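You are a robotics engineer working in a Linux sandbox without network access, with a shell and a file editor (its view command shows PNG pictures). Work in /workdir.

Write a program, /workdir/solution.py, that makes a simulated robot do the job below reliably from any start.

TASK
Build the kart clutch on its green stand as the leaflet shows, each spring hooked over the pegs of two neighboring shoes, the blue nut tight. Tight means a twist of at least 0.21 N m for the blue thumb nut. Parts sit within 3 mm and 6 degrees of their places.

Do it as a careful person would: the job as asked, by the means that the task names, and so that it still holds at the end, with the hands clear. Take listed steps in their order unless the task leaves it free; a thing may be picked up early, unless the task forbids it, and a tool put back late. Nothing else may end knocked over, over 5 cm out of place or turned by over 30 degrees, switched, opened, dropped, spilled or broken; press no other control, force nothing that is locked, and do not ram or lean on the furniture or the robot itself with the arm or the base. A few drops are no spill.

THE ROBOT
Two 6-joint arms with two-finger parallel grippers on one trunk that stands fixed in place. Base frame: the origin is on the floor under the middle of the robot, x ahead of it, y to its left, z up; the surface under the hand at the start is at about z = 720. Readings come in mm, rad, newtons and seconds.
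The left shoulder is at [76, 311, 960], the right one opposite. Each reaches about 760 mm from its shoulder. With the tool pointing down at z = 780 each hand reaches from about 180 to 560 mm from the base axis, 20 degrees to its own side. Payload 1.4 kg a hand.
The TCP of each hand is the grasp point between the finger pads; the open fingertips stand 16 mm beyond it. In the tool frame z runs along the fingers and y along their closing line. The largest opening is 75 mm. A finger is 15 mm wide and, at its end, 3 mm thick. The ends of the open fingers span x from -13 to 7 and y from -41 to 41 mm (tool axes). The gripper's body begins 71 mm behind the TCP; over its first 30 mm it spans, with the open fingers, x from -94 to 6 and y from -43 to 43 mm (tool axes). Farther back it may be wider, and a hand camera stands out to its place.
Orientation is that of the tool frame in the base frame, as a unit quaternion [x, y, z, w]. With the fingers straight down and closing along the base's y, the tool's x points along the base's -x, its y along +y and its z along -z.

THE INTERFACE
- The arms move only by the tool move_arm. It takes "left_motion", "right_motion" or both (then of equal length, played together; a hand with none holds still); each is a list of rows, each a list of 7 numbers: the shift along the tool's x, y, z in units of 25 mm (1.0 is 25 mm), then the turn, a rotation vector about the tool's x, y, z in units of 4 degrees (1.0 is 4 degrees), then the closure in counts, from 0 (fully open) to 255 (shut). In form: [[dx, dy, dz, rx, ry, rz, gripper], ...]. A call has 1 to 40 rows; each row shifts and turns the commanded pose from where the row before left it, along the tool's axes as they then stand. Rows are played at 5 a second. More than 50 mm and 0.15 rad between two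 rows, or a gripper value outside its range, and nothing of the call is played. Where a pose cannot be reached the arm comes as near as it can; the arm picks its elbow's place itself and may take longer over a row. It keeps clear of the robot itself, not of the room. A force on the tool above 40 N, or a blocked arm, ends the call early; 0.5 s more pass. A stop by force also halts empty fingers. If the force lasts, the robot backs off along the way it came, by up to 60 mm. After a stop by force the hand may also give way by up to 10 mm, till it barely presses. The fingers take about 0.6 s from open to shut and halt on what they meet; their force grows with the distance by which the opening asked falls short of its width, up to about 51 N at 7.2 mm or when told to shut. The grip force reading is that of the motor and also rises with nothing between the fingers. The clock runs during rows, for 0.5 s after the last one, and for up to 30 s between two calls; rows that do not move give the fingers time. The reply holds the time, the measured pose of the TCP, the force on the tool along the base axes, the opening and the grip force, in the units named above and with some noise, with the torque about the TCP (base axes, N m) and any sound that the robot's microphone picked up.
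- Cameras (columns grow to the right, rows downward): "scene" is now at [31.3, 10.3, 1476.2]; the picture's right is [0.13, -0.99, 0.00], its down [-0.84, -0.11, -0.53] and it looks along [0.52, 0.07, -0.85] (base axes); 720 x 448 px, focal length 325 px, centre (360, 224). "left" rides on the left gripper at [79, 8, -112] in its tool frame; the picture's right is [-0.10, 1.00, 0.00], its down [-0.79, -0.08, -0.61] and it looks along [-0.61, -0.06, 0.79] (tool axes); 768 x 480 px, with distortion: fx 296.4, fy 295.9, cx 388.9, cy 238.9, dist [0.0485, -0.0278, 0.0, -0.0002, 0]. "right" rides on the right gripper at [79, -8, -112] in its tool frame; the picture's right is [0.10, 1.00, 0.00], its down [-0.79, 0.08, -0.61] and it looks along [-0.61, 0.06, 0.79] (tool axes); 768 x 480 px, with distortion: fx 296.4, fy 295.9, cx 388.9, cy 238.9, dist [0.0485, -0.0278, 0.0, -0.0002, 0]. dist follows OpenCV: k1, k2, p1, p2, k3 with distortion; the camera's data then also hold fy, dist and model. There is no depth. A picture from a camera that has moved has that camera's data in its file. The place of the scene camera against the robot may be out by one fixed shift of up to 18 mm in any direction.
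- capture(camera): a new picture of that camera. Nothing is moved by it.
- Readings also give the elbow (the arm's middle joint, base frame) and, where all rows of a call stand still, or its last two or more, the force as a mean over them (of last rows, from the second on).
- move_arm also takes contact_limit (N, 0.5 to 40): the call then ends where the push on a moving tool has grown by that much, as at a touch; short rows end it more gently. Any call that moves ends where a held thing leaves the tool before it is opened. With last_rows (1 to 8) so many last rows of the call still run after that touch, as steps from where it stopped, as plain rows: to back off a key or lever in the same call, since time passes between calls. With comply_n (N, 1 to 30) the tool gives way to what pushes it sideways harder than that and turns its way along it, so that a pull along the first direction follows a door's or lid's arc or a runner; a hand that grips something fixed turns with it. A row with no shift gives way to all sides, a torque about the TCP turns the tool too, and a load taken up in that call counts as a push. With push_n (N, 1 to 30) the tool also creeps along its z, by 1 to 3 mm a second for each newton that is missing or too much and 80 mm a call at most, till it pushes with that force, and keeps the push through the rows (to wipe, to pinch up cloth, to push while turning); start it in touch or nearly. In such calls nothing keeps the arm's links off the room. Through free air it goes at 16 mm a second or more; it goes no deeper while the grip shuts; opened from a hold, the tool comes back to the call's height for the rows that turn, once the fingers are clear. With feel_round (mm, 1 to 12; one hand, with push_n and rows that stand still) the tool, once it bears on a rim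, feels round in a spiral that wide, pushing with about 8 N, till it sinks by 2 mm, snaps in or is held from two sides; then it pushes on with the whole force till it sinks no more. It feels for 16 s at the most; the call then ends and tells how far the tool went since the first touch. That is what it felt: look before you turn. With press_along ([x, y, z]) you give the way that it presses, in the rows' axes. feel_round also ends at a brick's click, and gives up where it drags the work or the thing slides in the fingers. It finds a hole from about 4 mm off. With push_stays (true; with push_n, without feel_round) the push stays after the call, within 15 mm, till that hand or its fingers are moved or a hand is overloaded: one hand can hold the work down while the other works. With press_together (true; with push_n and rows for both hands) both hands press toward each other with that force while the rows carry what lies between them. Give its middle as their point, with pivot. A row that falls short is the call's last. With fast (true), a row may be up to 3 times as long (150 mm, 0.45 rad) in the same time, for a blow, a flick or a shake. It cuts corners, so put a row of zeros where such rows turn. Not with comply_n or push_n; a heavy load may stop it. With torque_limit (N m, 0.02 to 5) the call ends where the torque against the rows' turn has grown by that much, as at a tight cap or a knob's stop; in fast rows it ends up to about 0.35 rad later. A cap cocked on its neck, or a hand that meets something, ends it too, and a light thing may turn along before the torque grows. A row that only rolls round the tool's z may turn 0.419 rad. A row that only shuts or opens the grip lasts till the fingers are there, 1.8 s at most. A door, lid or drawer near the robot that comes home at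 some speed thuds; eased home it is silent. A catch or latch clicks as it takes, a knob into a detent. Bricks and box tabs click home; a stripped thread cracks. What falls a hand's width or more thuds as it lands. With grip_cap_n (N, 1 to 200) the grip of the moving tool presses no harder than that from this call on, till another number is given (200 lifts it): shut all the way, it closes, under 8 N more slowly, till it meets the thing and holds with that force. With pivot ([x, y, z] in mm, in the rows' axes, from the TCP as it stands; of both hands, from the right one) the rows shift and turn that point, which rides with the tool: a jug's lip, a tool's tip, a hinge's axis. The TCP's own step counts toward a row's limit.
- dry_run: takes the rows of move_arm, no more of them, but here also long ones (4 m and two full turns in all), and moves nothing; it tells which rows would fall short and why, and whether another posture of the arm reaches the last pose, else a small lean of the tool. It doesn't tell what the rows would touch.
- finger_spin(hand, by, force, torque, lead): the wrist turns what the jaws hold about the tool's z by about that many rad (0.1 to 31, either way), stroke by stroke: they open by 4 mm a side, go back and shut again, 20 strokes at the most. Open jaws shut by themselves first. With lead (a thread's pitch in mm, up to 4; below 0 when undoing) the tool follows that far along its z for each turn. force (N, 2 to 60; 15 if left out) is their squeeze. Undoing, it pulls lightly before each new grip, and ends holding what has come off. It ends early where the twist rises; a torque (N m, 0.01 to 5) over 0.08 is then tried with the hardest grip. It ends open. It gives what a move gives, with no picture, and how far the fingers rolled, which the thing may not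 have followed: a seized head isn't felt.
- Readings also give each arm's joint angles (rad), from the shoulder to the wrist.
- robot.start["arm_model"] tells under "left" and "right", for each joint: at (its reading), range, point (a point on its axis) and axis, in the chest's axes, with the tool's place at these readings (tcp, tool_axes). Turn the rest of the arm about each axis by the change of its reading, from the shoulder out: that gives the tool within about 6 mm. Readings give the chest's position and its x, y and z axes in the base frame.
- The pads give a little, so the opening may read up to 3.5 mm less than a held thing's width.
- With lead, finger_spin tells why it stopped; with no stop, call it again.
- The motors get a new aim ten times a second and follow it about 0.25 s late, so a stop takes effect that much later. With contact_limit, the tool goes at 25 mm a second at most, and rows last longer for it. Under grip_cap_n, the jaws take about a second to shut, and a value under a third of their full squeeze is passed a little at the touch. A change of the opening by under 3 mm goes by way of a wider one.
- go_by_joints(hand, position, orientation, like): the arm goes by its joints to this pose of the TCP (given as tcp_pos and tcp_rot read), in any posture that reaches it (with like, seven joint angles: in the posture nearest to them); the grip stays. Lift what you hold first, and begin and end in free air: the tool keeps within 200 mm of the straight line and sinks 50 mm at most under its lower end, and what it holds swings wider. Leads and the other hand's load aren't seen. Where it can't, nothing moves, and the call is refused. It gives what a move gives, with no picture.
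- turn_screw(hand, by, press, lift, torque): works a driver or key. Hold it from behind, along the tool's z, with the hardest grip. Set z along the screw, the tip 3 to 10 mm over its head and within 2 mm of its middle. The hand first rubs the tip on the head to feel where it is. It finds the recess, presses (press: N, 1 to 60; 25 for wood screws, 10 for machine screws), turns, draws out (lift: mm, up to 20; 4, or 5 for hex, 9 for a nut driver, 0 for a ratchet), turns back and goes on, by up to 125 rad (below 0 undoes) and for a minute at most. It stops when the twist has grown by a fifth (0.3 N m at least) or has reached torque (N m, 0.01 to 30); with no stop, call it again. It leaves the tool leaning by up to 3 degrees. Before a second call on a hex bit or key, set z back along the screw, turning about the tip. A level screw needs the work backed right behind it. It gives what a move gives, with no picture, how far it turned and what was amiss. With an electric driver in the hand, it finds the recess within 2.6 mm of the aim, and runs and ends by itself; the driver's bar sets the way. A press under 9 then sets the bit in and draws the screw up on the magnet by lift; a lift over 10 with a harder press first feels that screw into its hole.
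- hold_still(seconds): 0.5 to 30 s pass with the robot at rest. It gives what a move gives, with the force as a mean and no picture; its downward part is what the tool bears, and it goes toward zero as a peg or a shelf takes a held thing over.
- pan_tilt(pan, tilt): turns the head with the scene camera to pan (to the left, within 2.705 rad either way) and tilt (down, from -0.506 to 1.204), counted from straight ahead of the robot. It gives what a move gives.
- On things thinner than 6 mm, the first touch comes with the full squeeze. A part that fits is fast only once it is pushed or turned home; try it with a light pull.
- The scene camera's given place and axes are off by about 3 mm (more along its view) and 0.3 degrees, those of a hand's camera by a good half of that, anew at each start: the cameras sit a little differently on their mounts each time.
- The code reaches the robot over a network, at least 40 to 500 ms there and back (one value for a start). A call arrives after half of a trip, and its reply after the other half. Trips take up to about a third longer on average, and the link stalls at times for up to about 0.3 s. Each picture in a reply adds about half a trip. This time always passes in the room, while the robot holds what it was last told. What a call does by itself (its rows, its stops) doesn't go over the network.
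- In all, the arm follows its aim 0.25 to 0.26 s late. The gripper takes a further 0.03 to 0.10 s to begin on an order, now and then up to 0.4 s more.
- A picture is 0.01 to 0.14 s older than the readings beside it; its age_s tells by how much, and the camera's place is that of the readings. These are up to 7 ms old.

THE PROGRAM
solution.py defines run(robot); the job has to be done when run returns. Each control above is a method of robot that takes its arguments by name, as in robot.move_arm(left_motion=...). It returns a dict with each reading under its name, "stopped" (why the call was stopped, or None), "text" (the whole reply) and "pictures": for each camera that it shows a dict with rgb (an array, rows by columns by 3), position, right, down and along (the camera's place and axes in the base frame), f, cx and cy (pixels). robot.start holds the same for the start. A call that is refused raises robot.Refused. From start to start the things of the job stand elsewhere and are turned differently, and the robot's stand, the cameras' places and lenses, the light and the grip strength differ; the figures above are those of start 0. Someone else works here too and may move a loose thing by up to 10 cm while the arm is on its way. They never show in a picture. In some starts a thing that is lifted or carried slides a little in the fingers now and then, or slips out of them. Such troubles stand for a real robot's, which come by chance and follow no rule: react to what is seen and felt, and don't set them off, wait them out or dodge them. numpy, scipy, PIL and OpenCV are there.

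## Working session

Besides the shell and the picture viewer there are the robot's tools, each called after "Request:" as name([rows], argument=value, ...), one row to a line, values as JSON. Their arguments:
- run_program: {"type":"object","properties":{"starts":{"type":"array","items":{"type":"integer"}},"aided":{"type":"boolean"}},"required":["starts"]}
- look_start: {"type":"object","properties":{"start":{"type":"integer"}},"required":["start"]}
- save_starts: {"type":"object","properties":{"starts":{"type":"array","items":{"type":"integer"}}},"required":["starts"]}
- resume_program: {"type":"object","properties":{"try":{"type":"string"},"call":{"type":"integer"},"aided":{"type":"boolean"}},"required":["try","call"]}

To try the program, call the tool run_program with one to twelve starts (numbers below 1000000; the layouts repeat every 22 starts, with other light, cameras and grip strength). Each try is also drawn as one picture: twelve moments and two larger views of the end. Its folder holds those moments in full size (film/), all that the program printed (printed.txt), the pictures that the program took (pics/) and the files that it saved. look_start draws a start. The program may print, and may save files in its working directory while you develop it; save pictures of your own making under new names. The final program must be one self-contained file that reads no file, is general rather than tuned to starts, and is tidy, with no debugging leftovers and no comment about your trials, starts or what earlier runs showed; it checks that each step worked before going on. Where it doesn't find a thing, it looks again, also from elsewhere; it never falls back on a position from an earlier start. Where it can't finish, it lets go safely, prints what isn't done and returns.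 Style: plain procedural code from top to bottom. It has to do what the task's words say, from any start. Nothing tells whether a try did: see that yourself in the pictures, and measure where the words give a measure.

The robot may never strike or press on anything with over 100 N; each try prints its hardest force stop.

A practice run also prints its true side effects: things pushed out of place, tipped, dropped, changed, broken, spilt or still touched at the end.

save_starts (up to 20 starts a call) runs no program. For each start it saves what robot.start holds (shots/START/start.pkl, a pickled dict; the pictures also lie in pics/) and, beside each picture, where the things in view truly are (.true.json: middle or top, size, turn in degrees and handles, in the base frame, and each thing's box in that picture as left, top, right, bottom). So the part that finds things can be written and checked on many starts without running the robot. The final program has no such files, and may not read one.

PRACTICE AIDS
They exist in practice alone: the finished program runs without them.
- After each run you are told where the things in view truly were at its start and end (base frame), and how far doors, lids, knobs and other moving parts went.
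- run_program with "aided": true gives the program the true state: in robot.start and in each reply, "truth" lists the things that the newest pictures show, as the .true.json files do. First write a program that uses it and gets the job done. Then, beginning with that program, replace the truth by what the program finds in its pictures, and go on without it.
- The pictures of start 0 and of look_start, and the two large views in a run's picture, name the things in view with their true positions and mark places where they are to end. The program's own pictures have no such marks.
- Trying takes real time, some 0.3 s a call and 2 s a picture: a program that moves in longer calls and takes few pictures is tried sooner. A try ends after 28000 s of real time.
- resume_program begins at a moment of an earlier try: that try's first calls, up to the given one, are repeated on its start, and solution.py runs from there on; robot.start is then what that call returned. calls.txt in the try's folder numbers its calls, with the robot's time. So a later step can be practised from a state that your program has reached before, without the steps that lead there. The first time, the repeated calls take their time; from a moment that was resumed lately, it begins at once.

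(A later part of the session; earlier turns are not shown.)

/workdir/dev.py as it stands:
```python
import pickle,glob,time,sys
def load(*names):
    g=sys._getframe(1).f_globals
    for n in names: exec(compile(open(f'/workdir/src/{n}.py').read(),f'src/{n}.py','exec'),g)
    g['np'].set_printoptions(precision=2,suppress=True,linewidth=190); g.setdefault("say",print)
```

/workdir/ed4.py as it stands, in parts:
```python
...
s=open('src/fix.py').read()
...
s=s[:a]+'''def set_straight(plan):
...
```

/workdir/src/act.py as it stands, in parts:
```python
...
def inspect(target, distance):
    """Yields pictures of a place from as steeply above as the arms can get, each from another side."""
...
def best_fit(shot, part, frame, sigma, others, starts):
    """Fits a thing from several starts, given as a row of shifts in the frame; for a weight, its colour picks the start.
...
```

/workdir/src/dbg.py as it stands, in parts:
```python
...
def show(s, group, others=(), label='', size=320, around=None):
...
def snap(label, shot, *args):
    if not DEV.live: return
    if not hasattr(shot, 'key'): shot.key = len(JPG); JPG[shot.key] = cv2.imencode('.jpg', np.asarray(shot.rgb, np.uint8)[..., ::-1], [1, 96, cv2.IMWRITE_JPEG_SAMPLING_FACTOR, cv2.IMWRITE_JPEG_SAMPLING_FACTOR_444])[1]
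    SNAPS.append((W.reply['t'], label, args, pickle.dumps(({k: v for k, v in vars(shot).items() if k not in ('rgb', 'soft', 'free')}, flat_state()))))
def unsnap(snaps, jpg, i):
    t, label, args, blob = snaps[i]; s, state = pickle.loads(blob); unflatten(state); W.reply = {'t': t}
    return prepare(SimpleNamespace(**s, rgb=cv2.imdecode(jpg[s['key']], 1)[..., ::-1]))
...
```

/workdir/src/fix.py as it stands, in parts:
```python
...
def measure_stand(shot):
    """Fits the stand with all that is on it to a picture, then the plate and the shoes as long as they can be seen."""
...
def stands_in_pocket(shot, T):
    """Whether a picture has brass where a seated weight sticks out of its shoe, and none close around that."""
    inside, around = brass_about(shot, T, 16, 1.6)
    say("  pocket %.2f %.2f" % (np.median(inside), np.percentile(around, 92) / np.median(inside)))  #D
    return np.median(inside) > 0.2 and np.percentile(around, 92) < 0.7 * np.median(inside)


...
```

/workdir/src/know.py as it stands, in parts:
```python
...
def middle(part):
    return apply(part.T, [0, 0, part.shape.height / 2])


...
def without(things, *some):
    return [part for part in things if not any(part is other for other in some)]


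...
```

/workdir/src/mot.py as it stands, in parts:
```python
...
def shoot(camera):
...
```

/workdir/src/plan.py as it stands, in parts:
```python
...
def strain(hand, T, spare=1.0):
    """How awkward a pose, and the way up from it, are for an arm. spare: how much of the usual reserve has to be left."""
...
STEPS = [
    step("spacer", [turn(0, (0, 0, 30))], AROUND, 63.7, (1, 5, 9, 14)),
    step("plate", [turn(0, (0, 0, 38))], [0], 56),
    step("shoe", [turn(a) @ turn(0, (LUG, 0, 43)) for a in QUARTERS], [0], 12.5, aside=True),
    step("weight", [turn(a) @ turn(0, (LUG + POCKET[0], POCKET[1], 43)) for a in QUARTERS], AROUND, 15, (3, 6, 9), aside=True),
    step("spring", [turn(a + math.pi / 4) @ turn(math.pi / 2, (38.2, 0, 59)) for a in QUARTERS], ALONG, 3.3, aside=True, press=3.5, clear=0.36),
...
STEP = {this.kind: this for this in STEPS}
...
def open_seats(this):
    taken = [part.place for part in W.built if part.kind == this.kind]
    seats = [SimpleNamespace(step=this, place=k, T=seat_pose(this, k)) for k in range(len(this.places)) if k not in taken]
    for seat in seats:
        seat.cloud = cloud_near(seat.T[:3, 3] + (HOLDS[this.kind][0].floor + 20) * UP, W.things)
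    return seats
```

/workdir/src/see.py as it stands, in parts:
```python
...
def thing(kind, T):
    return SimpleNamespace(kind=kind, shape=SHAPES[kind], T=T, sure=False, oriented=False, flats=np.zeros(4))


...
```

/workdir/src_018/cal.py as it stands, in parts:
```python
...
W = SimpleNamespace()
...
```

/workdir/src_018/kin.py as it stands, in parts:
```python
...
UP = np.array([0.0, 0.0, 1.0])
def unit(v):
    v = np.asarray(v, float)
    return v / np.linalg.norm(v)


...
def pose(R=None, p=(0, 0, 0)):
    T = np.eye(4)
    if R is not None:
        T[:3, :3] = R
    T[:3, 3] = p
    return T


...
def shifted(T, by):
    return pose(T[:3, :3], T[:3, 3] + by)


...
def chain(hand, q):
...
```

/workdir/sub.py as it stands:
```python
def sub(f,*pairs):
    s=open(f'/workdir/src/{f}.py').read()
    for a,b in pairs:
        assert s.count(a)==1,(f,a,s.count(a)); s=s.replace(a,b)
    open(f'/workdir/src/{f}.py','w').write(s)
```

```bash
cd /workdir && python3 lg.py 019_start18 1380 3000 | cut -c1-220 | grep -v "^ *[0-9]* *stand" | head -220
```

```text
== 019_start18
 S0.75(-0.5,-0.3,1.2)
1384 spring r7.1 t-24
     1404 SETBACK the spring is not where it was
     1409 STOP right stopped in row 9 (right hand): the arm was blocked
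     1409 SETBACK the arm was stopped on its way
     1418 seek spring [ 605.44 -229.31  731.4 ] False
     1438 seek spring [ 601.41 -230.82  731.4 ] True
1438 spring r45.5 t24 g(1.4,0.6,-2.9) h0.71(3.4,0.3,0.2) relay
1464 spring l7.1 t12 g(2.3,-1.9,-0.6) h0.80(-0.3,-0.0,0.1) M1 p1 z-0.6 S0.72(-0.0,1.0,0.7)
1528 bush l24.7 t57 g(-0.7,-0.1,-0.4) h0.74(-3.5,0.2,0.2) M0 p2 z26.6 wiggled z26.2 wiggled z26.2 wiggled z26.2 wiggled
     1618 SETBACK the bush does not go on relay
1631 bush l24.7 t12 g(0.3,0.7,1.6) h0.92(0.4,-0.1,0.0) M0 p1 z-0.2 S0.80(-1.2,0.8,1.4)
1672 guard l32.6 t12 g(0.8,-0.6,-0.7) h0.73(0.5,0.0,0.1) M0 p1 z-0.4 S0.74(-0.2,0.5,0.5)
1718 drum l41 t36 g(-0.8,-0.7,-1.5) h0.57(-0.4,-0.1,0.1) relay
1749 drum l41 t0 g(0.7,0.8,0.9) h0.66(0.6,0.1,0.5) M0 p3 z-0.6 S0.63(-0.0,0.0,0.5)
1806 washer r29.4 t36 g(2.1,-0.6,2.0) h0.66(-0.4,-0.5,-0.1) M0 p2 z0.0 S0.79(-0.8,-0.7,1.5)
1857 nut l31.8 t12 g(1.4,1.6,0.9) h0.81(0.2,-0.1,-0.1) M0
     1881 strokes -270.0 119.99999999999999 S0.78(0.1,-0.4,0.2)
```

```bash
cd /workdir && grep -E "drawn|straighten|turn |tighten|nut|WIDER|HEARD" runs/019_start18/log.txt | cut -c1-170 | head -150; grep TRUTH runs/019_start18/log.txt | tail -3 | cut -c1-700
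```

```text
 372 STOP right stopped in row 8 (right hand): the held thing left the tool; the commanded pose is now the measured one ["right joints allow a turn about the tool's z of:
1065 straighten [0.12 0.1  0.07 0.29] None
1178   drawn 0.0 -0.9 [-1.39 -0.24 -0.68]
1180   drawn 1.0 0.7 [-0.18 -1.23 -0.18]
1275   drawn 0.0 0.5 [-0.77  0.02 -0.25]
1375   drawn 0.0 -1.1 [-0.38 -1.17  0.09]
1377   drawn 1.3 -0.8 [-0.45 -0.64 -0.63]
1379   drawn 2.3 -0.4 [ 0.05 -0.54 -0.34]
1409 STOP right stopped in row 9 (right hand): the arm was blocked; the commanded pose is now the measured one ["right joints allow a turn about the tool's z of: [0.0, -4
1513   drawn 0.0 -0.2 [-0.05 -0.37  0.29]
1528 straighten [0.19 0.23 0.12 0.66] None
1857 # 822 nut
1857 pick nut [435.26 499.13 719.98] left w 31.8 tilt 12 way 30 cost 0.4
1881 # 833 nut
1881 mount nut 0 cost 0.2 psi -27
1905   nut [0.57 0.18 9.47] low 9.0 pulled [-0.15  0.22 10.14]
1910 tighten left 12.000000000000002 -239.99999999999997 119.99999999999999
1925   turn 0.025 went 0.012 twist 0.12 30.8 [([460.0, 100.0, 834.0], -115.0)]
1927   turn 0.085 went 0.072 twist 0.13 30.8 [([460.0, 100.0, 834.0], -118.0)]
1929   turn 0.205 went 0.199 twist 0.09 30.8 [([460.0, 100.0, 834.0], -125.0)]
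1930   turn 0.385 went 0.379 twist 0.16 30.8 [([460.0, 100.0, 834.0], -135.0)]
1932   turn 0.625 went 0.618 twist 0.16 30.8 [([460.0, 100.0, 834.0], -149.0)]
1935   turn 0.925 went 0.917 twist 0.11 30.7 [([460.0, 100.0, 834.0], -166.0)]
1937   turn 1.285 went 1.279 twist 0.12 30.7 [([460.0, 100.0, 834.0], 173.0)]
1939   turn 1.705 went 1.698 twist 0.10 30.7 [([460.0, 100.0, 834.0], 149.0)]
1942   turn 2.094 went 2.083 twist 0.09 30.7 [([460.0, 100.0, 834.0], 127.0)]
1956   turn 0.500 went 0.489 twist 0.14 30.7 [([460.0, 100.0, 834.0], 100.0)]
1958   turn 1.000 went 0.990 twist 0.12 30.7 [([460.0, 100.0, 834.0], 71.0)]
1961   turn 1.500 went 1.488 twist 0.11 30.7 [([460.0, 100.0, 833.0], 43.0)]
1963   turn 2.000 went 1.989 twist 0.10 30.7 [([460.0, 100.0, 833.0], 14.0)]
1965   turn 2.094 went 2.081 twist 0.11 30.7 [([460.0, 100.0, 833.0], 9.0)]
1980   turn 0.500 went 0.487 twist 0.15 30.6 [([460.0, 100.0, 833.0], -18.0)]
1982   turn 1.000 went 0.987 twist 0.12 30.6 [([460.0, 100.0, 833.0], -47.0)]
1985   turn 1.500 went 1.492 twist 0.13 30.6 [([460.0, 100.0, 833.0], -76.0)]
1987   turn 2.000 went 1.989 twist 0.12 30.5 [([460.0, 100.0, 833.0], -104.0)]
1989   turn 2.094 went 2.085 twist 0.11 30.5 [([460.0, 100.0, 833.0], -110.0)]
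2004   turn 0.500 went 0.492 twist 0.16 30.5 [([460.0, 100.0, 833.0], -137.0)]
2006   turn 0.980 went 0.972 twist 0.14 30.4 [([460.0, 100.0, 833.0], -165.0)]
2009   turn 1.480 went 1.469 twist 0.13 30.4 [([460.0, 100.0, 833.0], 167.0)]
2011   turn 1.980 went 1.970 twist 0.13 30.4 [([460.0, 100.0, 832.0], 139.0)]
2013   turn 2.094 went 2.080 twist 0.11 30.4 [([460.0, 100.0, 832.0], 133.0)]
2029   turn 0.500 went 0.491 twist 0.13 30.1 [([460.0, 100.0, 832.0], 105.0)]
2032   turn 1.000 went 0.992 twist 0.08 30.1 [([460.0, 100.0, 832.0], 76.0)]
2034   turn 1.500 went 1.495 twist 0.12 30.1 [([460.0, 100.0, 832.0], 48.0)]
2036   turn 2.000 went 1.987 twist 0.11 30.1 [([460.0, 100.0, 832.0], 20.0)]
2038   turn 2.094 went 2.088 twist 0.15 30.1 [([460.0, 100.0, 832.0], 14.0)]
2053   turn 0.500 went 0.493 twist 0.13 30.2 [([460.0, 100.0, 832.0], -14.0)]
2056   turn 1.000 went 0.992 twist 0.11 30.2 [([460.0, 100.0, 832.0], -43.0)]
2058   turn 1.500 went 1.489 twist 0.13 30.2 [([460.0, 100.0, 832.0], -71.0)]
2060   turn 2.000 went 1.990 twist 0.12 30.2 [([460.0, 100.0, 831.0], -100.0)]
2062   turn 2.094 went 2.082 twist 0.13 30.2 [([460.0, 100.0, 831.0], -105.0)]
2078   turn 0.500 went 0.495 twist 0.12 30.0 [([460.0, 100.0, 831.0], -134.0)]
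2080   turn 1.000 went 0.992 twist 0.15 30.0 [([460.0, 100.0, 831.0], -163.0)]
2083   turn 1.500 went 1.495 twist 0.12 30.0 [([460.0, 100.0, 831.0], 169.0)]
2085   turn 2.000 went 1.992 twist 0.13 30.0 [([460.0, 100.0, 831.0], 140.0)]
2087   turn 2.094 went 2.086 twist 0.10 30.0 [([460.0, 100.0, 831.0], 135.0)]
2102   turn 0.500 went 0.492 twist 0.13 29.9 [([460.0, 100.0, 831.0], 107.0)]
2104   turn 1.000 went 0.991 twist 0.14 29.9 [([460.0, 100.0, 831.0], 78.0)]
2106   turn 1.500 went 1.490 twist 0.15 29.9 [([460.0, 100.0, 831.0], 50.0)]
2109   turn 2.000 went 1.989 twist 0.16 29.9 [([460.0, 100.0, 830.0], 21.0)]
2110   turn 2.094 went 2.085 twist 0.12 29.9 [([460.0, 100.0, 830.0], 16.0)]
2127   turn 0.500 went 0.489 twist 0.10 29.9 [([460.0, 100.0, 830.0], -12.0)]
2129   turn 1.000 went 0.990 twist 0.14 29.9 [([460.0, 100.0, 830.0], -41.0)]
2132   turn 1.500 went 1.490 twist 0.14 29.9 [([460.0, 100.0, 830.0], -70.0)]
2134   turn 2.000 went 1.991 twist 0.15 29.9 [([460.0, 100.0, 830.0], -98.0)]
2136   turn 2.094 went 2.087 twist 0.15 29.9 [([460.0, 100.0, 830.0], -104.0)]
2151   turn 0.500 went 0.493 twist 0.12 30.1 [([460.0, 100.0, 830.0], -133.0)]
2154   turn 1.000 went 0.995 twist 0.12 30.1 [([460.0, 100.0, 830.0], -161.0)]
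2156   turn 1.500 went 1.493 twist 0.14 30.1 [([460.0, 100.0, 830.0], 170.0)]
2159   turn 2.000 went 1.990 twist 0.18 30.1 [([460.0, 100.0, 829.0], 142.0)]
2160   turn 2.094 went 2.089 twist 0.12 30.1 [([460.0, 100.0, 829.0], 136.0)]
2174   turn 0.500 went 0.498 twist 0.11 30.0 [([460.0, 100.0, 829.0], 107.0)]
2177   turn 1.000 went 0.991 twist 0.17 30.0 [([460.0, 100.0, 829.0], 79.0)]
2179   turn 1.460 went 1.451 twist 0.12 30.0 [([460.0, 100.0, 829.0], 52.0)]
2182   turn 1.960 went 1.951 twist 0.12 30.2 [([460.0, 100.0, 829.0], 24.0)]
2183   turn 2.094 went 2.081 twist 0.10 30.2 [([460.0, 100.0, 829.0], 16.0)]
2198   turn 0.500 went 0.492 twist 0.14 30.2 [([460.0, 100.0, 829.0], -12.0)]
2200   turn 1.000 went 0.989 twist 0.14 30.2 [([460.0, 100.0, 829.0], -41.0)]
2203   turn 1.500 went 1.492 twist 0.11 30.2 [([460.0, 100.0, 829.0], -70.0)]
2205   turn 2.000 went 1.991 twist 0.13 30.2 [([460.0, 100.0, 828.0], -98.0)]
2207   turn 2.094 went 2.082 twist 0.14 30.2 [([460.0, 100.0, 828.0], -104.0)]
2221   turn 0.500 went 0.493 twist 0.15 30.0 [([460.0, 100.0, 828.0], -132.0)]
2223   turn 1.000 went 0.997 twist 0.12 30.0 [([460.0, 100.0, 828.0], -161.0)]
2226   turn 1.500 went 1.488 twist 0.12 30.0 [([460.0, 100.0, 828.0], 171.0)]
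2228   turn 2.000 went 1.988 twist 0.14 30.0 [([460.0, 100.0, 828.0], 142.0)]
2230   turn 2.094 went 2.082 twist 0.16 30.0 [([460.0, 100.0, 828.0], 137.0)]
2244   turn 0.480 went 0.474 twist 0.12 30.2 [([460.0, 100.0, 828.0], 109.0)]
2246   turn 0.980 went 0.970 twist 0.12 30.2 [([460.0, 100.0, 828.0], 81.0)]
2249   turn 1.480 went 1.471 twist 0.12 30.2 [([460.0, 100.0, 828.0], 52.0)]
2251   turn 1.980 went 1.963 twist 0.12 30.2 [([460.0, 100.0, 827.0], 24.0)]
2253   turn 2.094 went 2.078 twist 0.16 30.2 [([460.0, 100.0, 827.0], 17.0)]
2267   turn 0.480 went 0.476 twist 0.12 29.9 [([460.0, 100.0, 827.0], -11.0)]
2270   turn 0.980 went 0.967 twist 0.12 29.9 [([460.0, 100.0, 827.0], -39.0)]
2272   turn 1.480 went 1.465 twist 0.11 29.9 [([460.0, 100.0, 827.0], -67.0)]
2274   turn 1.980 went 1.967 twist 0.15 29.9 [([460.0, 100.0, 827.0], -96.0)]
2276   turn 2.094 went 2.081 twist 0.13 29.9 [([460.0, 100.0, 827.0], -103.0)]
2290   turn 0.500 went 0.491 twist 0.14 30.2 [([460.0, 100.0, 827.0], -131.0)]
2293   turn 1.000 went 0.991 twist 0.12 30.2 [([460.0, 100.0, 827.0], -160.0)]
2295   turn 1.500 went 1.485 twist 0.14 30.2 [([460.0, 100.0, 827.0], 172.0)]
2298   turn 2.000 went 1.985 twist 0.12 30.2 [([460.0, 100.0, 826.0], 143.0)]
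2299   turn 2.094 went 2.082 twist 0.14 30.2 [([460.0, 100.0, 826.0], 137.0)]
2313   turn 0.500 went 0.492 twist 0.11 30.1 [([460.0, 100.0, 826.0], 109.0)]
2316   turn 1.000 went 0.996 twist 0.13 30.1 [([460.0, 100.0, 826.0], 80.0)]
2318   turn 1.500 went 1.487 twist 0.13 30.1 [([460.0, 100.0, 826.0], 51.0)]
2321   turn 2.000 went 1.986 twist 0.17 30.1 [([460.0, 100.0, 826.0], 23.0)]
2322   turn 2.094 went 2.079 twist 0.20 30.1 [([460.0, 100.0, 826.0], 17.0)]
2336   turn 0.400 went 0.384 twist 0.24 29.9 [([460.0, 100.0, 826.0], -5.0)]
2338   turn 0.720 went 0.696 twist 0.27 29.9 [([460.0, 100.0, 826.0], -23.0)]
2340   turn 0.980 went 0.949 twist 0.30 29.9 [([460.0, 100.0, 826.0], -37.0)]
2342   turn 1.180 went 1.147 twist 0.33 29.9 [([460.0, 100.0, 826.0], -48.0)]
2344   turn 1.320 went 1.284 twist 0.35 29.9 [([460.0, 100.0, 826.0], -56.0)]
2346   turn 1.420 went 1.375 twist 0.40 29.9 [([460.0, 100.0, 826.0], -61.0)]
2347   turn 1.445 went 1.407 twist 0.37 29.9 [([460.0, 100.0, 826.0], -63.0)]
2349   turn 1.505 went 1.458 twist 0.48 29.9 [([460.0, 100.0, 826.0], -66.0)]
2351   turn 1.530 went 1.483 twist 0.45 29.9 [([460.0, 100.0, 826.0], -68.0)]
2352   turn 1.555 went 1.507 twist 0.44 29.9 [([460.0, 100.0, 826.0], -69.0)]
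2354   turn 1.580 went 1.531 twist 0.46 29.9 [([460.0, 100.0, 826.0], -70.0)]
2355   turn 1.605 went 1.552 twist 0.45 29.9 [([460.0, 100.0, 826.0], -71.0)]
2357   turn 1.630 went 1.577 twist 0.48 29.9 [([460.0, 100.0, 826.0], -73.0)]
2359   turn 1.655 went 1.602 twist 0.45 29.9 [([460.0, 100.0, 826.0], -74.0)]
2360   turn 1.680 went 1.625 twist 0.48 29.9 [([460.0, 100.0, 826.0], -75.0)]
2362   turn 1.705 went 1.652 twist 0.50 29.9 [([460.0, 100.0, 826.0], -77.0)]
2363   turn 1.730 went 1.674 twist 0.47 29.9 [([460.0, 100.0, 826.0], -78.0)]
2365   turn 1.755 went 1.701 twist 0.55 29.9 [([460.0, 100.0, 826.0], -80.0)]
2368   turn 1.780 went 1.731 twist 0.45 30.0 [([460.0, 100.0, 826.0], -81.0)]
2369   turn 1.805 went 1.753 twist 0.48 30.0 [([460.0, 100.0, 826.0], -83.0)]
2371   turn 1.830 went 1.779 twist 0.53 30.0 [([460.0, 100.0, 826.0], -84.0)]
2383 TRUTH bush r17 a-15 z75 y49; drum r17 a-15 z69 y34; guard r17 a-15 z73 y61; nut r17 a-15 z106 y2; plate r17 a-15 z47 y-11; shoe r15 a-4 z55 y-11; shoe r37 a50 z55 y-
2396 TRUTH bush r17 a-15 z75 y49; drum r17 a-15 z69 y34; guard r17 a-15 z73 y61; nut r17 a-15 z106 y2; plate r17 a-15 z47 y-11; shoe r15 a-4 z55 y-11; shoe r37 a50 z55 y-
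1881 TRUTH bush r20 a-15 z75 y59; drum r20 a-15 z69 y40; guard r20 a-15 z73 y68; plate r20 a-15 z47 y-4; shoe (-13 -4 55) y176; shoe r36 a51 z55 y0; shoe r42 a25 z55 y-5; shoe r53 a-8 z55 y-3; spring r24 a14 z63 y41; spring r32 a-15 z63 y41; spring r53 a23 z63 y41; spring r58 a53 z63 y41; washer r19 a-15 z96 y38
2383 TRUTH bush r17 a-15 z75 y49; drum r17 a-15 z69 y34; guard r17 a-15 z73 y61; nut r17 a-15 z106 y2; plate r17 a-15 z47 y-11; shoe r15 a-4 z55 y-11; shoe r37 a50 z55 y-7; shoe r39 a17 z55 y-12; shoe r51 a-13 z55 y-10; spring r27 a12 z63 y34; spring r31 a62 z63 y34; spring r52 a20 z63 y34; spring r54 a47 z63 y34; washer r17 a-12 z96 y13
2396 TRUTH bush r17 a-15 z75 y49; drum r17 a-15 z69 y34; guard r17 a-15 z73 y61; nut r17 a-15 z106 y2; plate r17 a-15 z47 y-11; shoe r15 a-4 z55 y-11; shoe r37 a50 z55 y-7; shoe r39 a17 z55 y-12; shoe r51 a-13 z55 y-10; spring r27 a12 z63 y34; spring r31 a62 z63 y34; spring r52 a20 z63 y34; spring r54 a47 z63 y34; washer r17 a-12 z96 y13
```

```bash
cd /workdir && ls runs/019_start18 | head -20; ls runs/019_start18/pics | tail -3; cat runs/019_start18/printed.txt | tail -5; python3 - <<'E'
import json
t=json.load(open('shots/18/pics/'+[f for f in __import__('os').listdir('shots/18/pics') if 'scene.true' in f][0]))
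for x in (t if isinstance(t,list) else t['things']): print({k:v for k,v in x.items() if k!='box'})
E
```

```text
calls.pkl
calls.txt
dev.pkl
film
film.png
log.txt
pics
printed.txt
snaps.pkl
solution.py
981_left.png
992_left.json
992_left.png
The clutch is built and the nut is tight.
{'name': 'black spacer', 'centre': [212.0, 283.0, 724.0], 'size': [30.0, 30.0, 8.0], 'yaw': -146.0, 'tilt': 0, 'foot_top_z': [720.0, 728.0]}
{'name': 'drive plate', 'centre': [384.0, 234.0, 729.0], 'size': [96.0, 96.0, 18.0], 'yaw': -146.0, 'tilt': 0, 'foot_top_z': [720.0, 738.0]}
{'name': 'clutch shoe', 'centre': [600.0, -63.0, 732.0], 'size': [32.0, 64.0, 24.0], 'yaw': 167.0, 'tilt': 0, 'foot_top_z': [720.0, 744.0]}
{'name': 'brass weight', 'centre': [229.0, -245.0, 732.0], 'size': [9.0, 9.0, 25.0], 'yaw': -162.0, 'tilt': 0, 'foot_top_z': [720.0, 745.0]}
{'name': 'red spring', 'centre': [426.0, -235.0, 735.0], 'size': [45.0, 8.0, 8.0], 'yaw': -96.0, 'tilt': 0, 'foot_top_z': [731.0, 739.0]}
{'name': 'clutch shoe', 'centre': [428.0, -105.0, 732.0], 'size': [32.0, 64.0, 24.0], 'yaw': -10.0, 'tilt': 0, 'foot_top_z': [720.0, 744.0]}
{'name': 'brass weight', 'centre': [698.0, -184.0, 732.0], 'size': [9.0, 9.0, 25.0], 'yaw': 122.0, 'tilt': 0, 'foot_top_z': [720.0, 745.0]}
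{'name': 'red spring', 'centre': [476.0, -241.0, 735.0], 'size': [45.0, 8.0, 8.0], 'yaw': -96.0, 'tilt': 0, 'foot_top_z': [731.0, 739.0]}
{'name': 'clutch shoe', 'centre': [557.0, 34.0, 732.0], 'size': [32.0, 64.0, 24.0], 'yaw': -58.0, 'tilt': 0, 'foot_top_z': [720.0, 744.0]}
{'name': 'brass weight', 'centre': [456.0, -46.0, 732.0], 'size': [9.0, 9.0, 25.0], 'yaw': 35.0, 'tilt': 0, 'foot_top_z': [720.0, 745.0]}
{'name': 'red spring', 'centre': [526.0, -246.0, 735.0], 'size': [45.0, 8.0, 8.0], 'yaw': -96.0, 'tilt': 0, 'foot_top_z': [731.0, 739.0]}
{'name': 'clutch shoe', 'centre': [541.0, -394.0, 732.0], 'size': [32.0, 64.0, 24.0], 'yaw': -165.0, 'tilt': 0, 'foot_top_z': [720.0, 744.0]}
{'name': 'brass weight', 'centre': [338.0, 2.0, 732.0], 'size': [9.0, 9.0, 25.0], 'yaw': -62.0, 'tilt': 0, 'foot_top_z': [720.0, 745.0]}
{'name': 'red spring', 'centre': [575.0, -251.0, 735.0], 'size': [45.0, 8.0, 8.0], 'yaw': -96.0, 'tilt': 0, 'foot_top_z': [731.0, 739.0]}
{'name': 'bronze bush', 'centre': [732.0, 421.0, 740.0], 'size': [25.0, 25.0, 40.0], 'yaw': -97.0, 'tilt': 0, 'foot_top_z': [720.0, 760.0]}
{'name': 'gold grease guard', 'centre': [321.0, 467.0, 725.0], 'size': [92.0, 92.0, 10.0], 'yaw': 128.0, 'tilt': 0, 'foot_top_z': [720.0, 730.0]}
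```

```bash
cd /workdir && python3 - <<'E'
import json,glob,pickle
names={}
for f in glob.glob('shots/18/pics/*.true.json'):
    t=json.load(open(f))
    for x in (t if isinstance(t,list) else t['things']):
        if not any(k in x['name'] for k in('shoe','weight','spring')): print(f[-22:],{k:v for k,v in x.items() if k!='box'})
E
grep -E "flat|stand " runs/019_start18/log.txt | awk 'NR<12 || NR%25==0' | cut -c1-200; grep TRUTH runs/019_start18/log.txt | grep -o "^ *[0-9]* \|plate[^;]*" | paste - - | awk 'NR%3==0'
```

```text
cs/000_scene.true.json {'name': 'black spacer', 'centre': [212.0, 283.0, 724.0], 'size': [30.0, 30.0, 8.0], 'yaw': -146.0, 'tilt': 0, 'foot_top_z': [720.0, 728.0]}
cs/000_scene.true.json {'name': 'drive plate', 'centre': [384.0, 234.0, 729.0], 'size': [96.0, 96.0, 18.0], 'yaw': -146.0, 'tilt': 0, 'foot_top_z': [720.0, 738.0]}
cs/000_scene.true.json {'name': 'bronze bush', 'centre': [732.0, 421.0, 740.0], 'size': [25.0, 25.0, 40.0], 'yaw': -97.0, 'tilt': 0, 'foot_top_z': [720.0, 760.0]}
cs/000_scene.true.json {'name': 'gold grease guard', 'centre': [321.0, 467.0, 725.0], 'size': [92.0, 92.0, 10.0], 'yaw': 128.0, 'tilt': 0, 'foot_top_z': [720.0, 730.0]}
cs/000_right.true.json {'name': 'black spacer', 'centre': [212.0, 283.0, 724.0], 'size': [30.0, 30.0, 8.0], 'yaw': -146.0, 'tilt': 0, 'foot_top_z': [720.0, 728.0]}
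cs/000_right.true.json {'name': 'drive plate', 'centre': [384.0, 234.0, 729.0], 'size': [96.0, 96.0, 18.0], 'yaw': -146.0, 'tilt': 0, 'foot_top_z': [720.0, 738.0]}
cs/000_right.true.json {'name': 'bronze bush', 'centre': [732.0, 421.0, 740.0], 'size': [25.0, 25.0, 40.0], 'yaw': -97.0, 'tilt': 0, 'foot_top_z': [720.0, 760.0]}
cs/000_right.true.json {'name': 'gold grease guard', 'centre': [321.0, 467.0, 725.0], 'size': [92.0, 92.0, 10.0], 'yaw': 128.0, 'tilt': 0, 'foot_top_z': [720.0, 730.0]}
ics/000_left.true.json {'name': 'black spacer', 'centre': [212.0, 283.0, 724.0], 'size': [30.0, 30.0, 8.0], 'yaw': -146.0, 'tilt': 0, 'foot_top_z': [720.0, 728.0]}
ics/000_left.true.json {'name': 'drive plate', 'centre': [384.0, 234.0, 729.0], 'size': [96.0, 96.0, 18.0], 'yaw': -146.0, 'tilt': 0, 'foot_top_z': [720.0, 738.0]}
ics/000_left.true.json {'name': 'bronze bush', 'centre': [732.0, 421.0, 740.0], 'size': [25.0, 25.0, 40.0], 'yaw': -97.0, 'tilt': 0, 'foot_top_z': [720.0, 760.0]}
ics/000_left.true.json {'name': 'gold grease guard', 'centre': [321.0, 467.0, 725.0], 'size': [92.0, 92.0, 10.0], 'yaw': 128.0, 'tilt': 0, 'foot_top_z': [720.0, 730.0]}
 131   stand 0.75 [464.71 116.71 720.19] [ 0.6  -1.42  0.19] [-0.05  0.01 -0.04] yaws [] []
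 131 flat stand [0.54 0.54 0.63 0.77] 2.735245811781698
 135   stand 0.75 [463.39 116.75 719.85] [-1.25  0.03 -0.15] [ 0.01  0.07 -0.15] yaws [] []
 135 flat stand [1.17 1.18 1.28 1.64] 2.586663935670805
 158   stand 0.83 [463.94 116.32 720.21] [0.49 0.45 0.21] [0.   0.05 0.18] yaws [] []
 161   stand 0.84 [463.86 116.62 720.25] [-0.7   0.03  0.25] [-0.08 -0.32 -0.01] yaws [] []
 173   stand 0.75 [463.92 116.58 720.36] [ 0.17 -0.14  0.36] [ 0.1  -0.2   0.05] yaws [] []
 184   stand 0.77 [463.36 116.81 720.01] [ 0.03 -0.4   0.01] [-0.04  0.07 -0.03] yaws [] []
 188   stand 0.77 [464.87 117.22 720.17] [-0.51  1.49  0.17] [-0.   -0.1   0.05] yaws [] []
 214   stand 0.80 [464.05 116.45 720.12] [ 0.86 -0.69  0.11] [-0.15  0.03 -0.1 ] yaws [] []
 216   stand 0.80 [464.2  116.6  720.18] [-0.19  0.1   0.18] [-0.1  -0.02 -0.04] yaws [] []
 416   stand 0.74 [464.99 116.88 719.89] [-0.09  1.14 -0.11] [ 0.06 -0.06 -0.04] yaws [1.8] []
 949   stand 0.71 [463.72 117.47 720.27] [ 0.22 -0.7   0.27] [-0.02 -0.   -0.06] yaws [0.9 0.5 0.3 0.7 0.4] [ 0.6  0.4  0.5 -0.1]
1672   stand 0.65 [463.76 117.08 720.17] [-0.43  0.93  0.17] [ 0.04 -0.02  0.06] yaws [ 0.7 -2.1  0.2 -1.   4.8] [-0.4 -0.4 -0.4  0.1]
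2215   stand 0.63 [463.13 117.78 719.76] [-0.08  0.18 -0.24] [-0.07  0.02 -0.12] yaws [ 0.9 -2.  -0.1 -0.9  3.6] [-0.4 -0.4 -0.1 -0.3]
 207 	 240 
 338 	plate r17 a-16 z47 y-2
 391 	plate r17 a-16 z47 y-2
 470 	plate r17 a-16 z47 y-1
 547 	plate r18 a-15 z47 y0
 594 	plate r18 a-15 z47 y0
 674 	plate r17 a-15 z47 y-0
 760 	plate r18 a-13 z47 y-1
 858 	plate r18 a-16 z47 y-2
 925 	plate r18 a-16 z47 y-2
1001 	plate r18 a-14 z47 y-2
1065 	plate r18 a-16 z47 y-4
1136 	plate r18 a-16 z47 y-4
1231 	plate r18 a-14 z47 y-3
1312 	plate r18 a-17 z47 y-3
1384 	plate r18 a-16 z47 y-4
1438 	plate r18 a-16 z47 y-4
1495 	plate r18 a-16 z47 y-4
1562 	plate r18 a-15 z47 y-4
1646 	plate r17 a-17 z47 y-4
1718 	plate r18 a-16 z47 y-4
1768 	plate r18 a-16 z47 y-4
1857 	plate r20 a-15 z47 y-4
2396 	plate r17 a-15 z47 y-11
```

View /workdir/runs/019_start18/film.png

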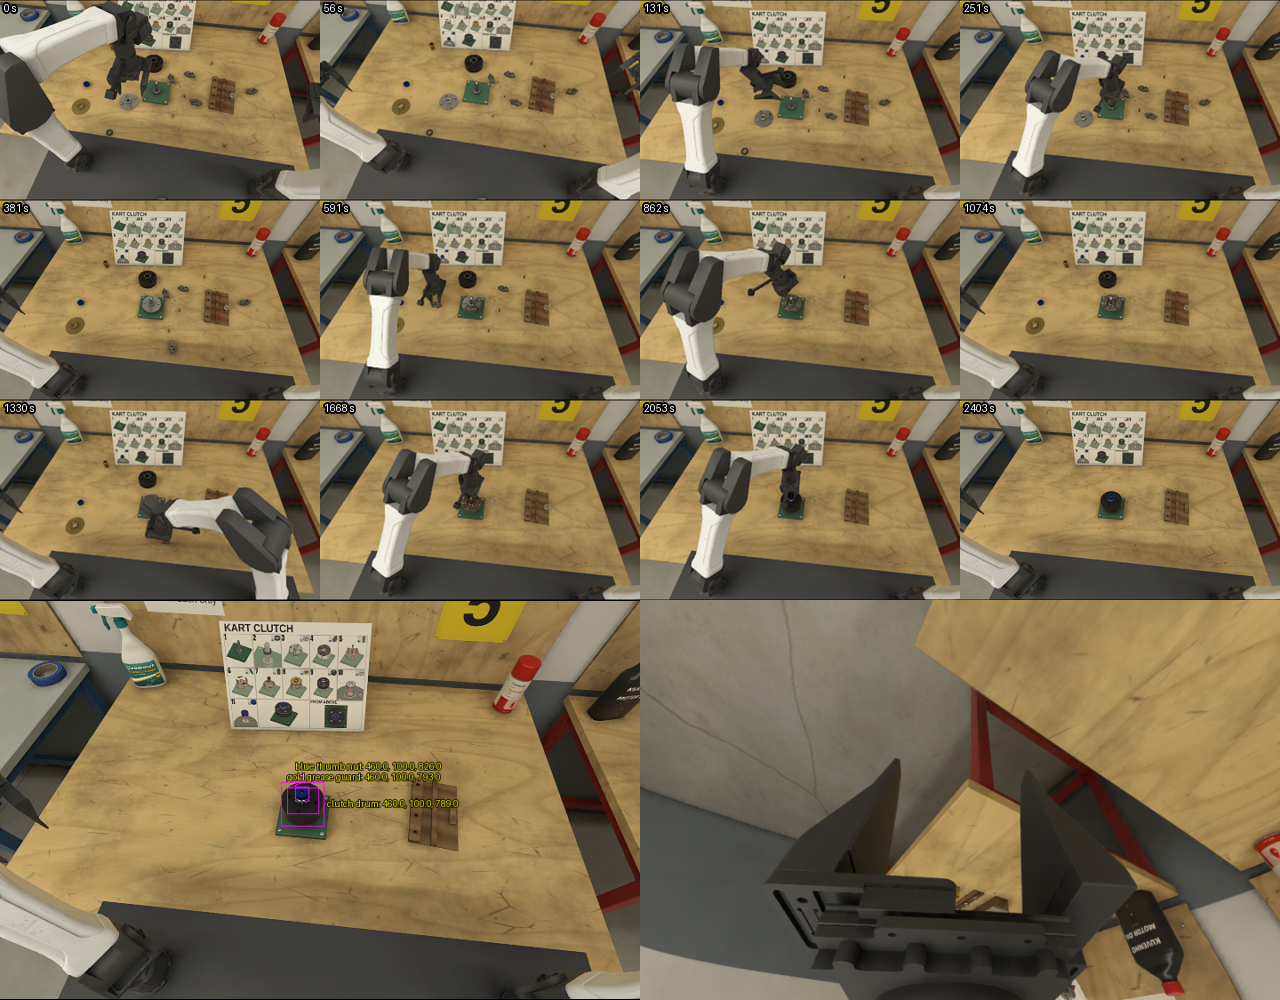

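```bash
cd /workdir && cat runs/019_start18/pics/992_left.json | head -c 600; echo; ls runs/019_start18/pics | grep -c true; tail -5 runs/019_start18/calls.txt | cut -c1-300; for r in 25 26 27 29; do echo == $r; grep -E "tight|turn |stroke|twist" runs/018_start$r/log.txt | tail -6 | cut -c1-200; done; ls runs | head -60 | tr '\n' ' '
```

```text
{"position": [362.4, 50.4, 931.7], "right": [-0.3864, 0.922, 0.0259], "down": [0.5715, 0.2173, 0.7914], "along": [0.724, 0.3206, -0.6108], "f": 296.4, "cx": 388.9, "cy": 238.9, "fy": 295.9, "dist": [0.0485, -0.0278, 0.0, -0.0002, 0], "model": "radial", "age_s": 0.098}
0
1071 2383.2 s capture
1072 2388.7 s move_arm
1073 2396.2 s move_arm
1074 2396.3 s capture
1075 2403.4 s move_arm
== 25
1997   strip 0.115 went 0.065 twist 0.54 30.3 [([460.0, 50.0, 825.0], 147.0)] []
1999   strip 0.130 went 0.077 twist 0.47 30.3 [([460.0, 50.0, 825.0], 146.0)] []
2001   strip 0.145 went 0.094 twist 0.50 30.2 [([460.0, 50.0, 825.0], 146.0)] []
2003   strip 0.200 went 0.148 twist 0.49 29.9 [([460.0, 50.0, 825.0], 145.0)] []
2005   strip 0.250 went 0.192 twist 0.54 30.0 [([460.0, 50.0, 825.0], 144.0)] []
2007   strip 0.300 went 0.228 twist 0.65 29.9 [([460.0, 50.0, 825.0], 143.0)] []
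== 26
1999   strip 0.115 went 0.074 twist 0.52 31.1 [([460.0, 0.0, 825.0], -60.0)] []
2001   strip 0.130 went 0.083 twist 0.49 31.1 [([460.0, 0.0, 825.0], -61.0)] []
2002   strip 0.145 went 0.101 twist 0.52 31.1 [([460.0, 0.0, 825.0], -61.0)] []
2004   strip 0.200 went 0.137 twist 0.71 31.1 [([460.0, 0.0, 825.0], -63.0)] []
2005   strip 0.250 went 0.186 twist 0.75 30.7 [([460.0, 0.0, 825.0], -64.0)] []
2007   strip 0.300 went 0.238 twist 0.73 30.7 [([460.0, 0.0, 825.0], -66.0)] []
== 27
2201   strip 0.115 went 0.052 twist 0.51 30.5 [([460.0, 50.0, 825.0], -29.0)] []
2202   strip 0.130 went 0.068 twist 0.57 30.5 [([460.0, 50.0, 825.0], -30.0)] []
2204   strip 0.145 went 0.081 twist 0.54 30.6 [([460.0, 50.0, 825.0], -31.0)] []
2205   strip 0.200 went 0.115 twist 0.75 30.6 [([460.0, 50.0, 825.0], -32.0)] []
2207   strip 0.250 went 0.163 twist 0.79 30.6 [([460.0, 50.0, 825.0], -34.0)] []
2208   strip 0.300 went 0.209 twist 0.81 30.7 [([460.0, 50.0, 825.0], -35.0)] []
== 29
2257   strip 0.115 went 0.059 twist 0.49 30.6 [([460.0, 100.0, 825.0], -36.0)] []
2259   strip 0.130 went 0.071 twist 0.52 30.6 [([460.0, 100.0, 825.0], -37.0)] []
2260   strip 0.145 went 0.085 twist 0.56 30.6 [([460.0, 100.0, 825.0], -37.0)] []
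2262   strip 0.200 went 0.136 twist 0.59 30.6 [([460.0, 100.0, 825.0], -38.0)] []
2264   strip 0.250 went 0.199 twist 0.43 30.1 [([460.0, 100.0, 825.0], -38.0)] []
2265   strip 0.300 went 0.250 twist 0.43 29.9 [([460.0, 100.0, 825.0], -39.0)] []
002_start1 003_start0 004_start0 005_start0 005_start3 006_start1 006_start11 006_start14 006_start17 006_start2 006_start5 007_start2 008_start2 008_start5 009_start2 009_start5 010_start2 011_start11 011_start2 011_start5 012_start2 013_start2 014_start1 014_start11 014_start14 014_start2 015_start1 015_start11 015_start2 016_start1 016_start11 016_start14 016_start17 016_start2 016_start3 016_start4 016_start5 017_start3 017_start4 017_start6 017_start7 018_start23 018_start24 018_start25 018_start26 018_start27 018_start28 018_start29 018_start33 018_start36 018_start39 019_start10 019_start13 019_start16 019_start18 019_start22 019_start45 019_start46 019_start50 019_start55 
```

```bash
cd /workdir && cat src_018/nut.py | sed -n 30,90p; for f in src/e*.py src/x*.py; do echo "$f: $(grep -c . $f) $(grep -m1 -n 'nut' $f | cut -c1-100)"; done
```

```text
        drive(hand, path, free=False)
        low = offset(plan)[2]
        move(hand, shifted(tool(hand), 8 * UP), 3, free=False)
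        say("  nut", misses[-1], "low %.1f" % low, "pulled", offset(plan))  #D
        if offset(plan)[2] < low + 3.5:
            move(hand, tool(hand), free=False)
            release(plan, depth - 2.5)
            return
    W.arm[hand].mountable = False
    raise Setback("the nut does not catch the thread")


def nip(hand, axis):
    """Turns on in small steps, for as long as the nut holds back. Tells whether it has stood enough twist."""
    start = tool(hand)
    for ahead in np.arange(0.035, 0.25, 0.012):
        drive(hand, [angles(hand, axis @ turn(-ahead) @ inv(axis) @ start)], free=False)
        twist, went = W.reply[hand + "_wrist_torque"][2], -rotvec(tool(hand)[:3, :3] @ start[:3, :3].T)[2]
        say("  nip %.3f went %.3f twist %.2f" % (ahead, went, twist), W.arm[hand].opening, W.reply[hand + "_grasp_force"], true_of("nut"))  #D
        if twist > TIGHT and note(W.robot.hold_still(seconds=0.5))[hand + "_wrist_torque"][2] > TIGHT - 0.05:
            return True
        if went > 0.02 and twist < 0.25:
            break
    return False


def tighten():
    """Runs the nut down, stroke by stroke, with a light grip that slips before it can do harm, then makes it tight."""
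    nut, grip = mounted("nut")[0], HOLDS["nut"][0]
    options = [(hand, tilt, shifted(grip_pose(grip, 0, tilt), 1.5 * UP)) for hand in SIDE for tilt in TILTS[[0, 1, 3, 5]]]
    hand, _, G = min(options, key=lambda option: strokes(option[0], option[2])[0] + (option[1] / 0.3) ** 2)
    _, begin, length = strokes(hand, G)
    say("tighten", hand, math.degrees(_), math.degrees(begin), math.degrees(length))  #D
    travel(hand, seat_pose(STEP["nut"], 0) @ turn(begin) @ G)
    set_grip(hand, grip.width + grip.gape)
    tight = False
    for _ in range(math.ceil(60 / length)):
        measure_stand(shoot(hand))
        axis = seat_pose(STEP["nut"], 0)
        move(hand, axis @ turn(begin) @ G, 6)
        try:
            set_grip(hand, 0)
            if not gripping(hand, grip.width):
                raise Setback("the fingers do not find the nut")
            tight = nip(hand, axis)
            if tight and "after_tight" in globals(): after_tight(hand, axis)  #D
            if not tight:
                set_grip(hand, 0, grip_cap_n=15)
                stroke(hand, axis, -length)
                say("  stroke", W.reply[hand + "_wrist_torque"], (inv(axis) @ tool(hand) @ inv(G))[:3, 3], W.arm[hand].opening, W.reply[hand + "_grasp_force"])  #D
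        finally:
            set_grip(hand, grip.width + grip.gape, grip_cap_n=200)
        turned = (begin - heading((inv(axis) @ tool(hand) @ inv(G))[:, 0]) + 1) % (2 * math.pi) - 1
        nut.T = shifted(axis, 0 if tight else max(0, nut.T[2, 3] - axis[2, 3] - PITCH * turned / (2 * math.pi)) * UP)
        if tight:
            break
        drive(hand, [angles(hand, axis @ turn(begin - turned * (1 - s)) @ G) for s in eased(0, abs(turned), 1)])
    move(hand, shifted(tool(hand), 25 * UP), 10)
    if not (tight and seated(hand, nut)[0]):
        raise Setback("the nut is not tight on its seat")
    return True
src/e1.py: 22 
src/e2.py: 20 
src/e3.py: 14 
src/e4.py: 30 
src/e5.py: 21 
src/e6.py: 51 9:    shot = shoot(hand); snap("nut", shot, hand)
src/e7.py: 18 6:    nut, grip = mounted("nut")[0], HOLDS["nut"][0]
src/e8.py: 8 8:        say("  strip %.3f went %.3f twist %.2f" % (ahead, -rotvec(tool(hand)[:3, :3] @ start[:3, :
src/x1.py: 40 28:    shot('left','nut',[284,412,725],170,0,0)
src/x2.py: 32 
src/x3.py: 45 
src/x4.py: 57 35:    views(h,'nut',[625,210,730],160,[(30,0),(20,0)],800)
src/x_common.py: 32 
```

```bash
cd /workdir && cat > ed6.py <<'E'
from sub import sub
sub('fix',('''def seated(hand, part):
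    """Looks, from other sides too if need be, whether a part sits on its seat. Returns that, and where else it was seen."""
    elsewhere, this = None, STEP[part.kind]
    for shot in itertools.chain([shoot(hand)], itertools.islice(inspect(middle(part), 170), 2)):
        measure_stand(shot)
        snap("seated", shot, hand)  #D
        frame, others = pose(None, middle(part)), without(W.built, part)
        T, agree = best_fit(shot, part, frame, [1, 1, 1.5, 0.04, 0.04, 0.03], others, [(0, 0, 0)])
        off = np.linalg.norm(middle(thing(part.kind, T)) - middle(part))
        say("  seated %.2f" % agree, middle(thing(part.kind, T)) - middle(part), "tilt %.1f" % math.degrees(math.acos(T[2, 2])))  #D
        show(shot, [thing(part.kind, T)], others, "seated %s %.2f" % (part.kind, agree))  #D
        for rise in np.arange(3.5, this.depth + 4, 3.5) if agree < max(0.6, this.clear) else ():
            raised = thing(part.kind, shifted(part.T, rise * UP))
            P, better = best_fit(shot, raised, shifted(frame, rise * UP), [0.7, 0.7, 2, 0.04, 0.04, 0.03], others, [(0, 0, 0)])
            if better > agree + 0.1:
                T, agree, off = P, better, np.linalg.norm(middle(thing(part.kind, P)) - middle(part))
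                say("  raised %.2f" % agree, off)  #D
        if agree > this.clear and off < 2.6 and T[2, 2] > math.cos(0.09) and (part.kind != "weight" or stands_in_pocket(shot, T)):
            return True, None
        elsewhere = T if agree > this.clear and off > 2.6 and part.kind != "weight" else elsewhere
    return False, elsewhere
''','''def fit_across(shot, part, rise):
    """Fits a mounted part, from so far above its place, across the line of sight: along it a picture tells little."""
    trial = thing(part.kind, shifted(part.T, rise * UP))
    sight = unit(shot.C[:3, 3] - middle(trial))
    across = unit(np.cross(shot.C[:3, 1], sight))
    frame = pose(np.c_[across, np.cross(sight, across), sight], middle(trial))
    return best_fit(shot, trial, frame, [1.1, 1.1, 0.3, 0.035, 0.035, 0.035], without(W.built, part), [(0, 0, 0)])


def seated(hand, part):
    """Looks, from other sides too if need be, whether a part sits on its seat. Returns that, and where else it was seen."""
    elsewhere, this = None, STEP[part.kind]
    for shot in itertools.chain([shoot(hand)], itertools.islice(inspect(middle(part), 170, 0.25), 2)):
        measure_stand(shot)
        snap("seated", shot, hand)  #D
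        T, agree = fit_across(shot, part, 0)
        say("  seated %.2f" % agree, middle(thing(part.kind, T)) - middle(part), "tilt %.1f" % math.degrees(math.acos(T[2, 2])))  #D
        show(shot, [thing(part.kind, T)], without(W.built, part), "seated %s %.2f" % (part.kind, agree))  #D
        if agree < max(0.6, this.clear):
            higher = max((fit_across(shot, part, rise) for rise in np.arange(3.5, this.depth + 4, 3.5)), key=lambda result: result[1])
            T, agree = higher if higher[1] > agree + 0.1 else (T, agree)
            say("  raised %.2f" % higher[1], middle(thing(part.kind, higher[0])) - middle(part))  #D
        off = np.linalg.norm(middle(thing(part.kind, T)) - middle(part))
        if agree > this.clear and off < 2.4 and T[2, 2] > math.cos(0.09) and (part.kind != "weight" or stands_in_pocket(shot, T)):
            return True, None
        elsewhere = T if agree > this.clear and off > 2.4 and part.kind != "weight" else elsewhere
    return False, elsewhere
'''))
sub('act',('''def inspect(target, distance):
    """Yields pictures of a place from as steeply above as the arms can get, each from another side."""''','''def inspect(target, distance, slant=-0.6):
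    """Yields pictures of a place, each from another side, with the hand's tilt near this slant: by default from straight above."""'''),
('''strain(hand, T) + 3 * tilt + 0.5''','''strain(hand, T) + 3 * abs(tilt - slant) + 0.5'''))
E
python3 ed6.py && cat > t72.py <<'E'
from dev import *; load('kin','cal','shape','hand','see','find','mot','know','plan','act','fix','nut','job','dbg')
say=lambda *a:None
from collections import defaultdict
real=defaultdict(list);null=defaultdict(list)
names=[s.kind for s in STEPS]
for f in sorted(glob.glob('runs/01[89]*/snaps.pkl')):
    S,J=pickle.load(open(f,'rb'))
    for i,(t,l,a,_) in enumerate(S):
        if l!='seated': continue
        shot=unsnap(S,J,i);part=W.built[-1]
        T,ag=fit_across(shot,part,0)
        real[part.kind].append((ag,np.linalg.norm(middle(thing(part.kind,T))-middle(part)),math.acos(T[2,2])))
        if real[part.kind][-1][1]>2.0 or ag<STEP[part.kind].clear or T[2,2]<math.cos(.08): print(f[5:17],int(t),part.kind,np.array(real[part.kind][-1]))
        this=STEP[part.kind]
        if not open_seats(this):
            if part.kind=='nut': continue
            this=STEPS[names.index(part.kind)+1]
        seat=open_seats(this)[0];p=thing(this.kind,seat.T)
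        T,ag=fit_across(shot,p,0)
        null[p.kind].append(ag)
for k in names: r=np.array(real[k]);print(k,len(r),'real',np.sort(r[:,0])[:5],np.median(r[:,0]).round(2),'off',np.sort(r[:,1])[-4:],'null',np.sort(null[k])[-4:])
E
time python3 t72.py
```

```text
018_start23/ 1757 washer [0.33 0.57 0.03]
018_start23/ 1774 washer [0.43 0.67 0.02]
018_start24/ 815 weight [0.51 1.16 0.03]
018_start29/ 176 spacer [0.6  1.12 0.09]
019_start8/s 302 spacer [0.23 0.27 0.05]
019_start8/s 311 spacer [0.31 0.13 0.04]
019_start8/s 316 spacer [0.23 0.15 0.04]
spacer 185 real [0.23 0.23 0.31 0.57 0.58] 0.73 off [0.97 1.01 1.12 1.22] null []
plate 11 real [0.61 0.64 0.64 0.66 0.66] 0.68 off [0.57 0.58 0.7  0.8 ] null [0.22 0.22 0.22 0.22]
shoe 43 real [0.65 0.65 0.66 0.67 0.68] 0.76 off [0.63 0.64 0.73 0.81] null [0.38 0.4  0.41 0.45]
weight 40 real [0.51 0.54 0.65 0.66 0.68] 0.81 off [0.87 0.89 0.93 1.16] null [0.62 0.74 0.81 0.87]
spring 38 real [0.48 0.53 0.53 0.54 0.56] 0.69 off [1.24 1.47 1.5  1.62] null [0.09 0.1  0.1  0.12]
bush 9 real [0.67 0.69 0.7  0.73 0.75] 0.75 off [0.82 0.84 0.93 0.98] null [0.47 0.47 0.49 0.49]
guard 9 real [0.66 0.69 0.71 0.73 0.74] 0.74 off [0.51 0.52 0.57 0.68] null [0.27 0.28 0.3  0.3 ]
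drum 9 real [0.53 0.55 0.56 0.6  0.6 ] 0.6 off [0.32 0.38 0.61 0.91] null [0.18 0.18 0.19 0.19]
washer 13 real [0.33 0.43 0.65 0.68 0.68] 0.73 off [0.81 0.85 0.88 0.93] null [0.55 0.56 0.57 0.63]
nut 8 real [0.71 0.71 0.77 0.77 0.78] 0.77 off [0.74 0.9  0.97 1.11] null [0.35 0.39 0.49 0.53]
real	0m35.732s
user	0m34.853s
sys	0m0.725s
```

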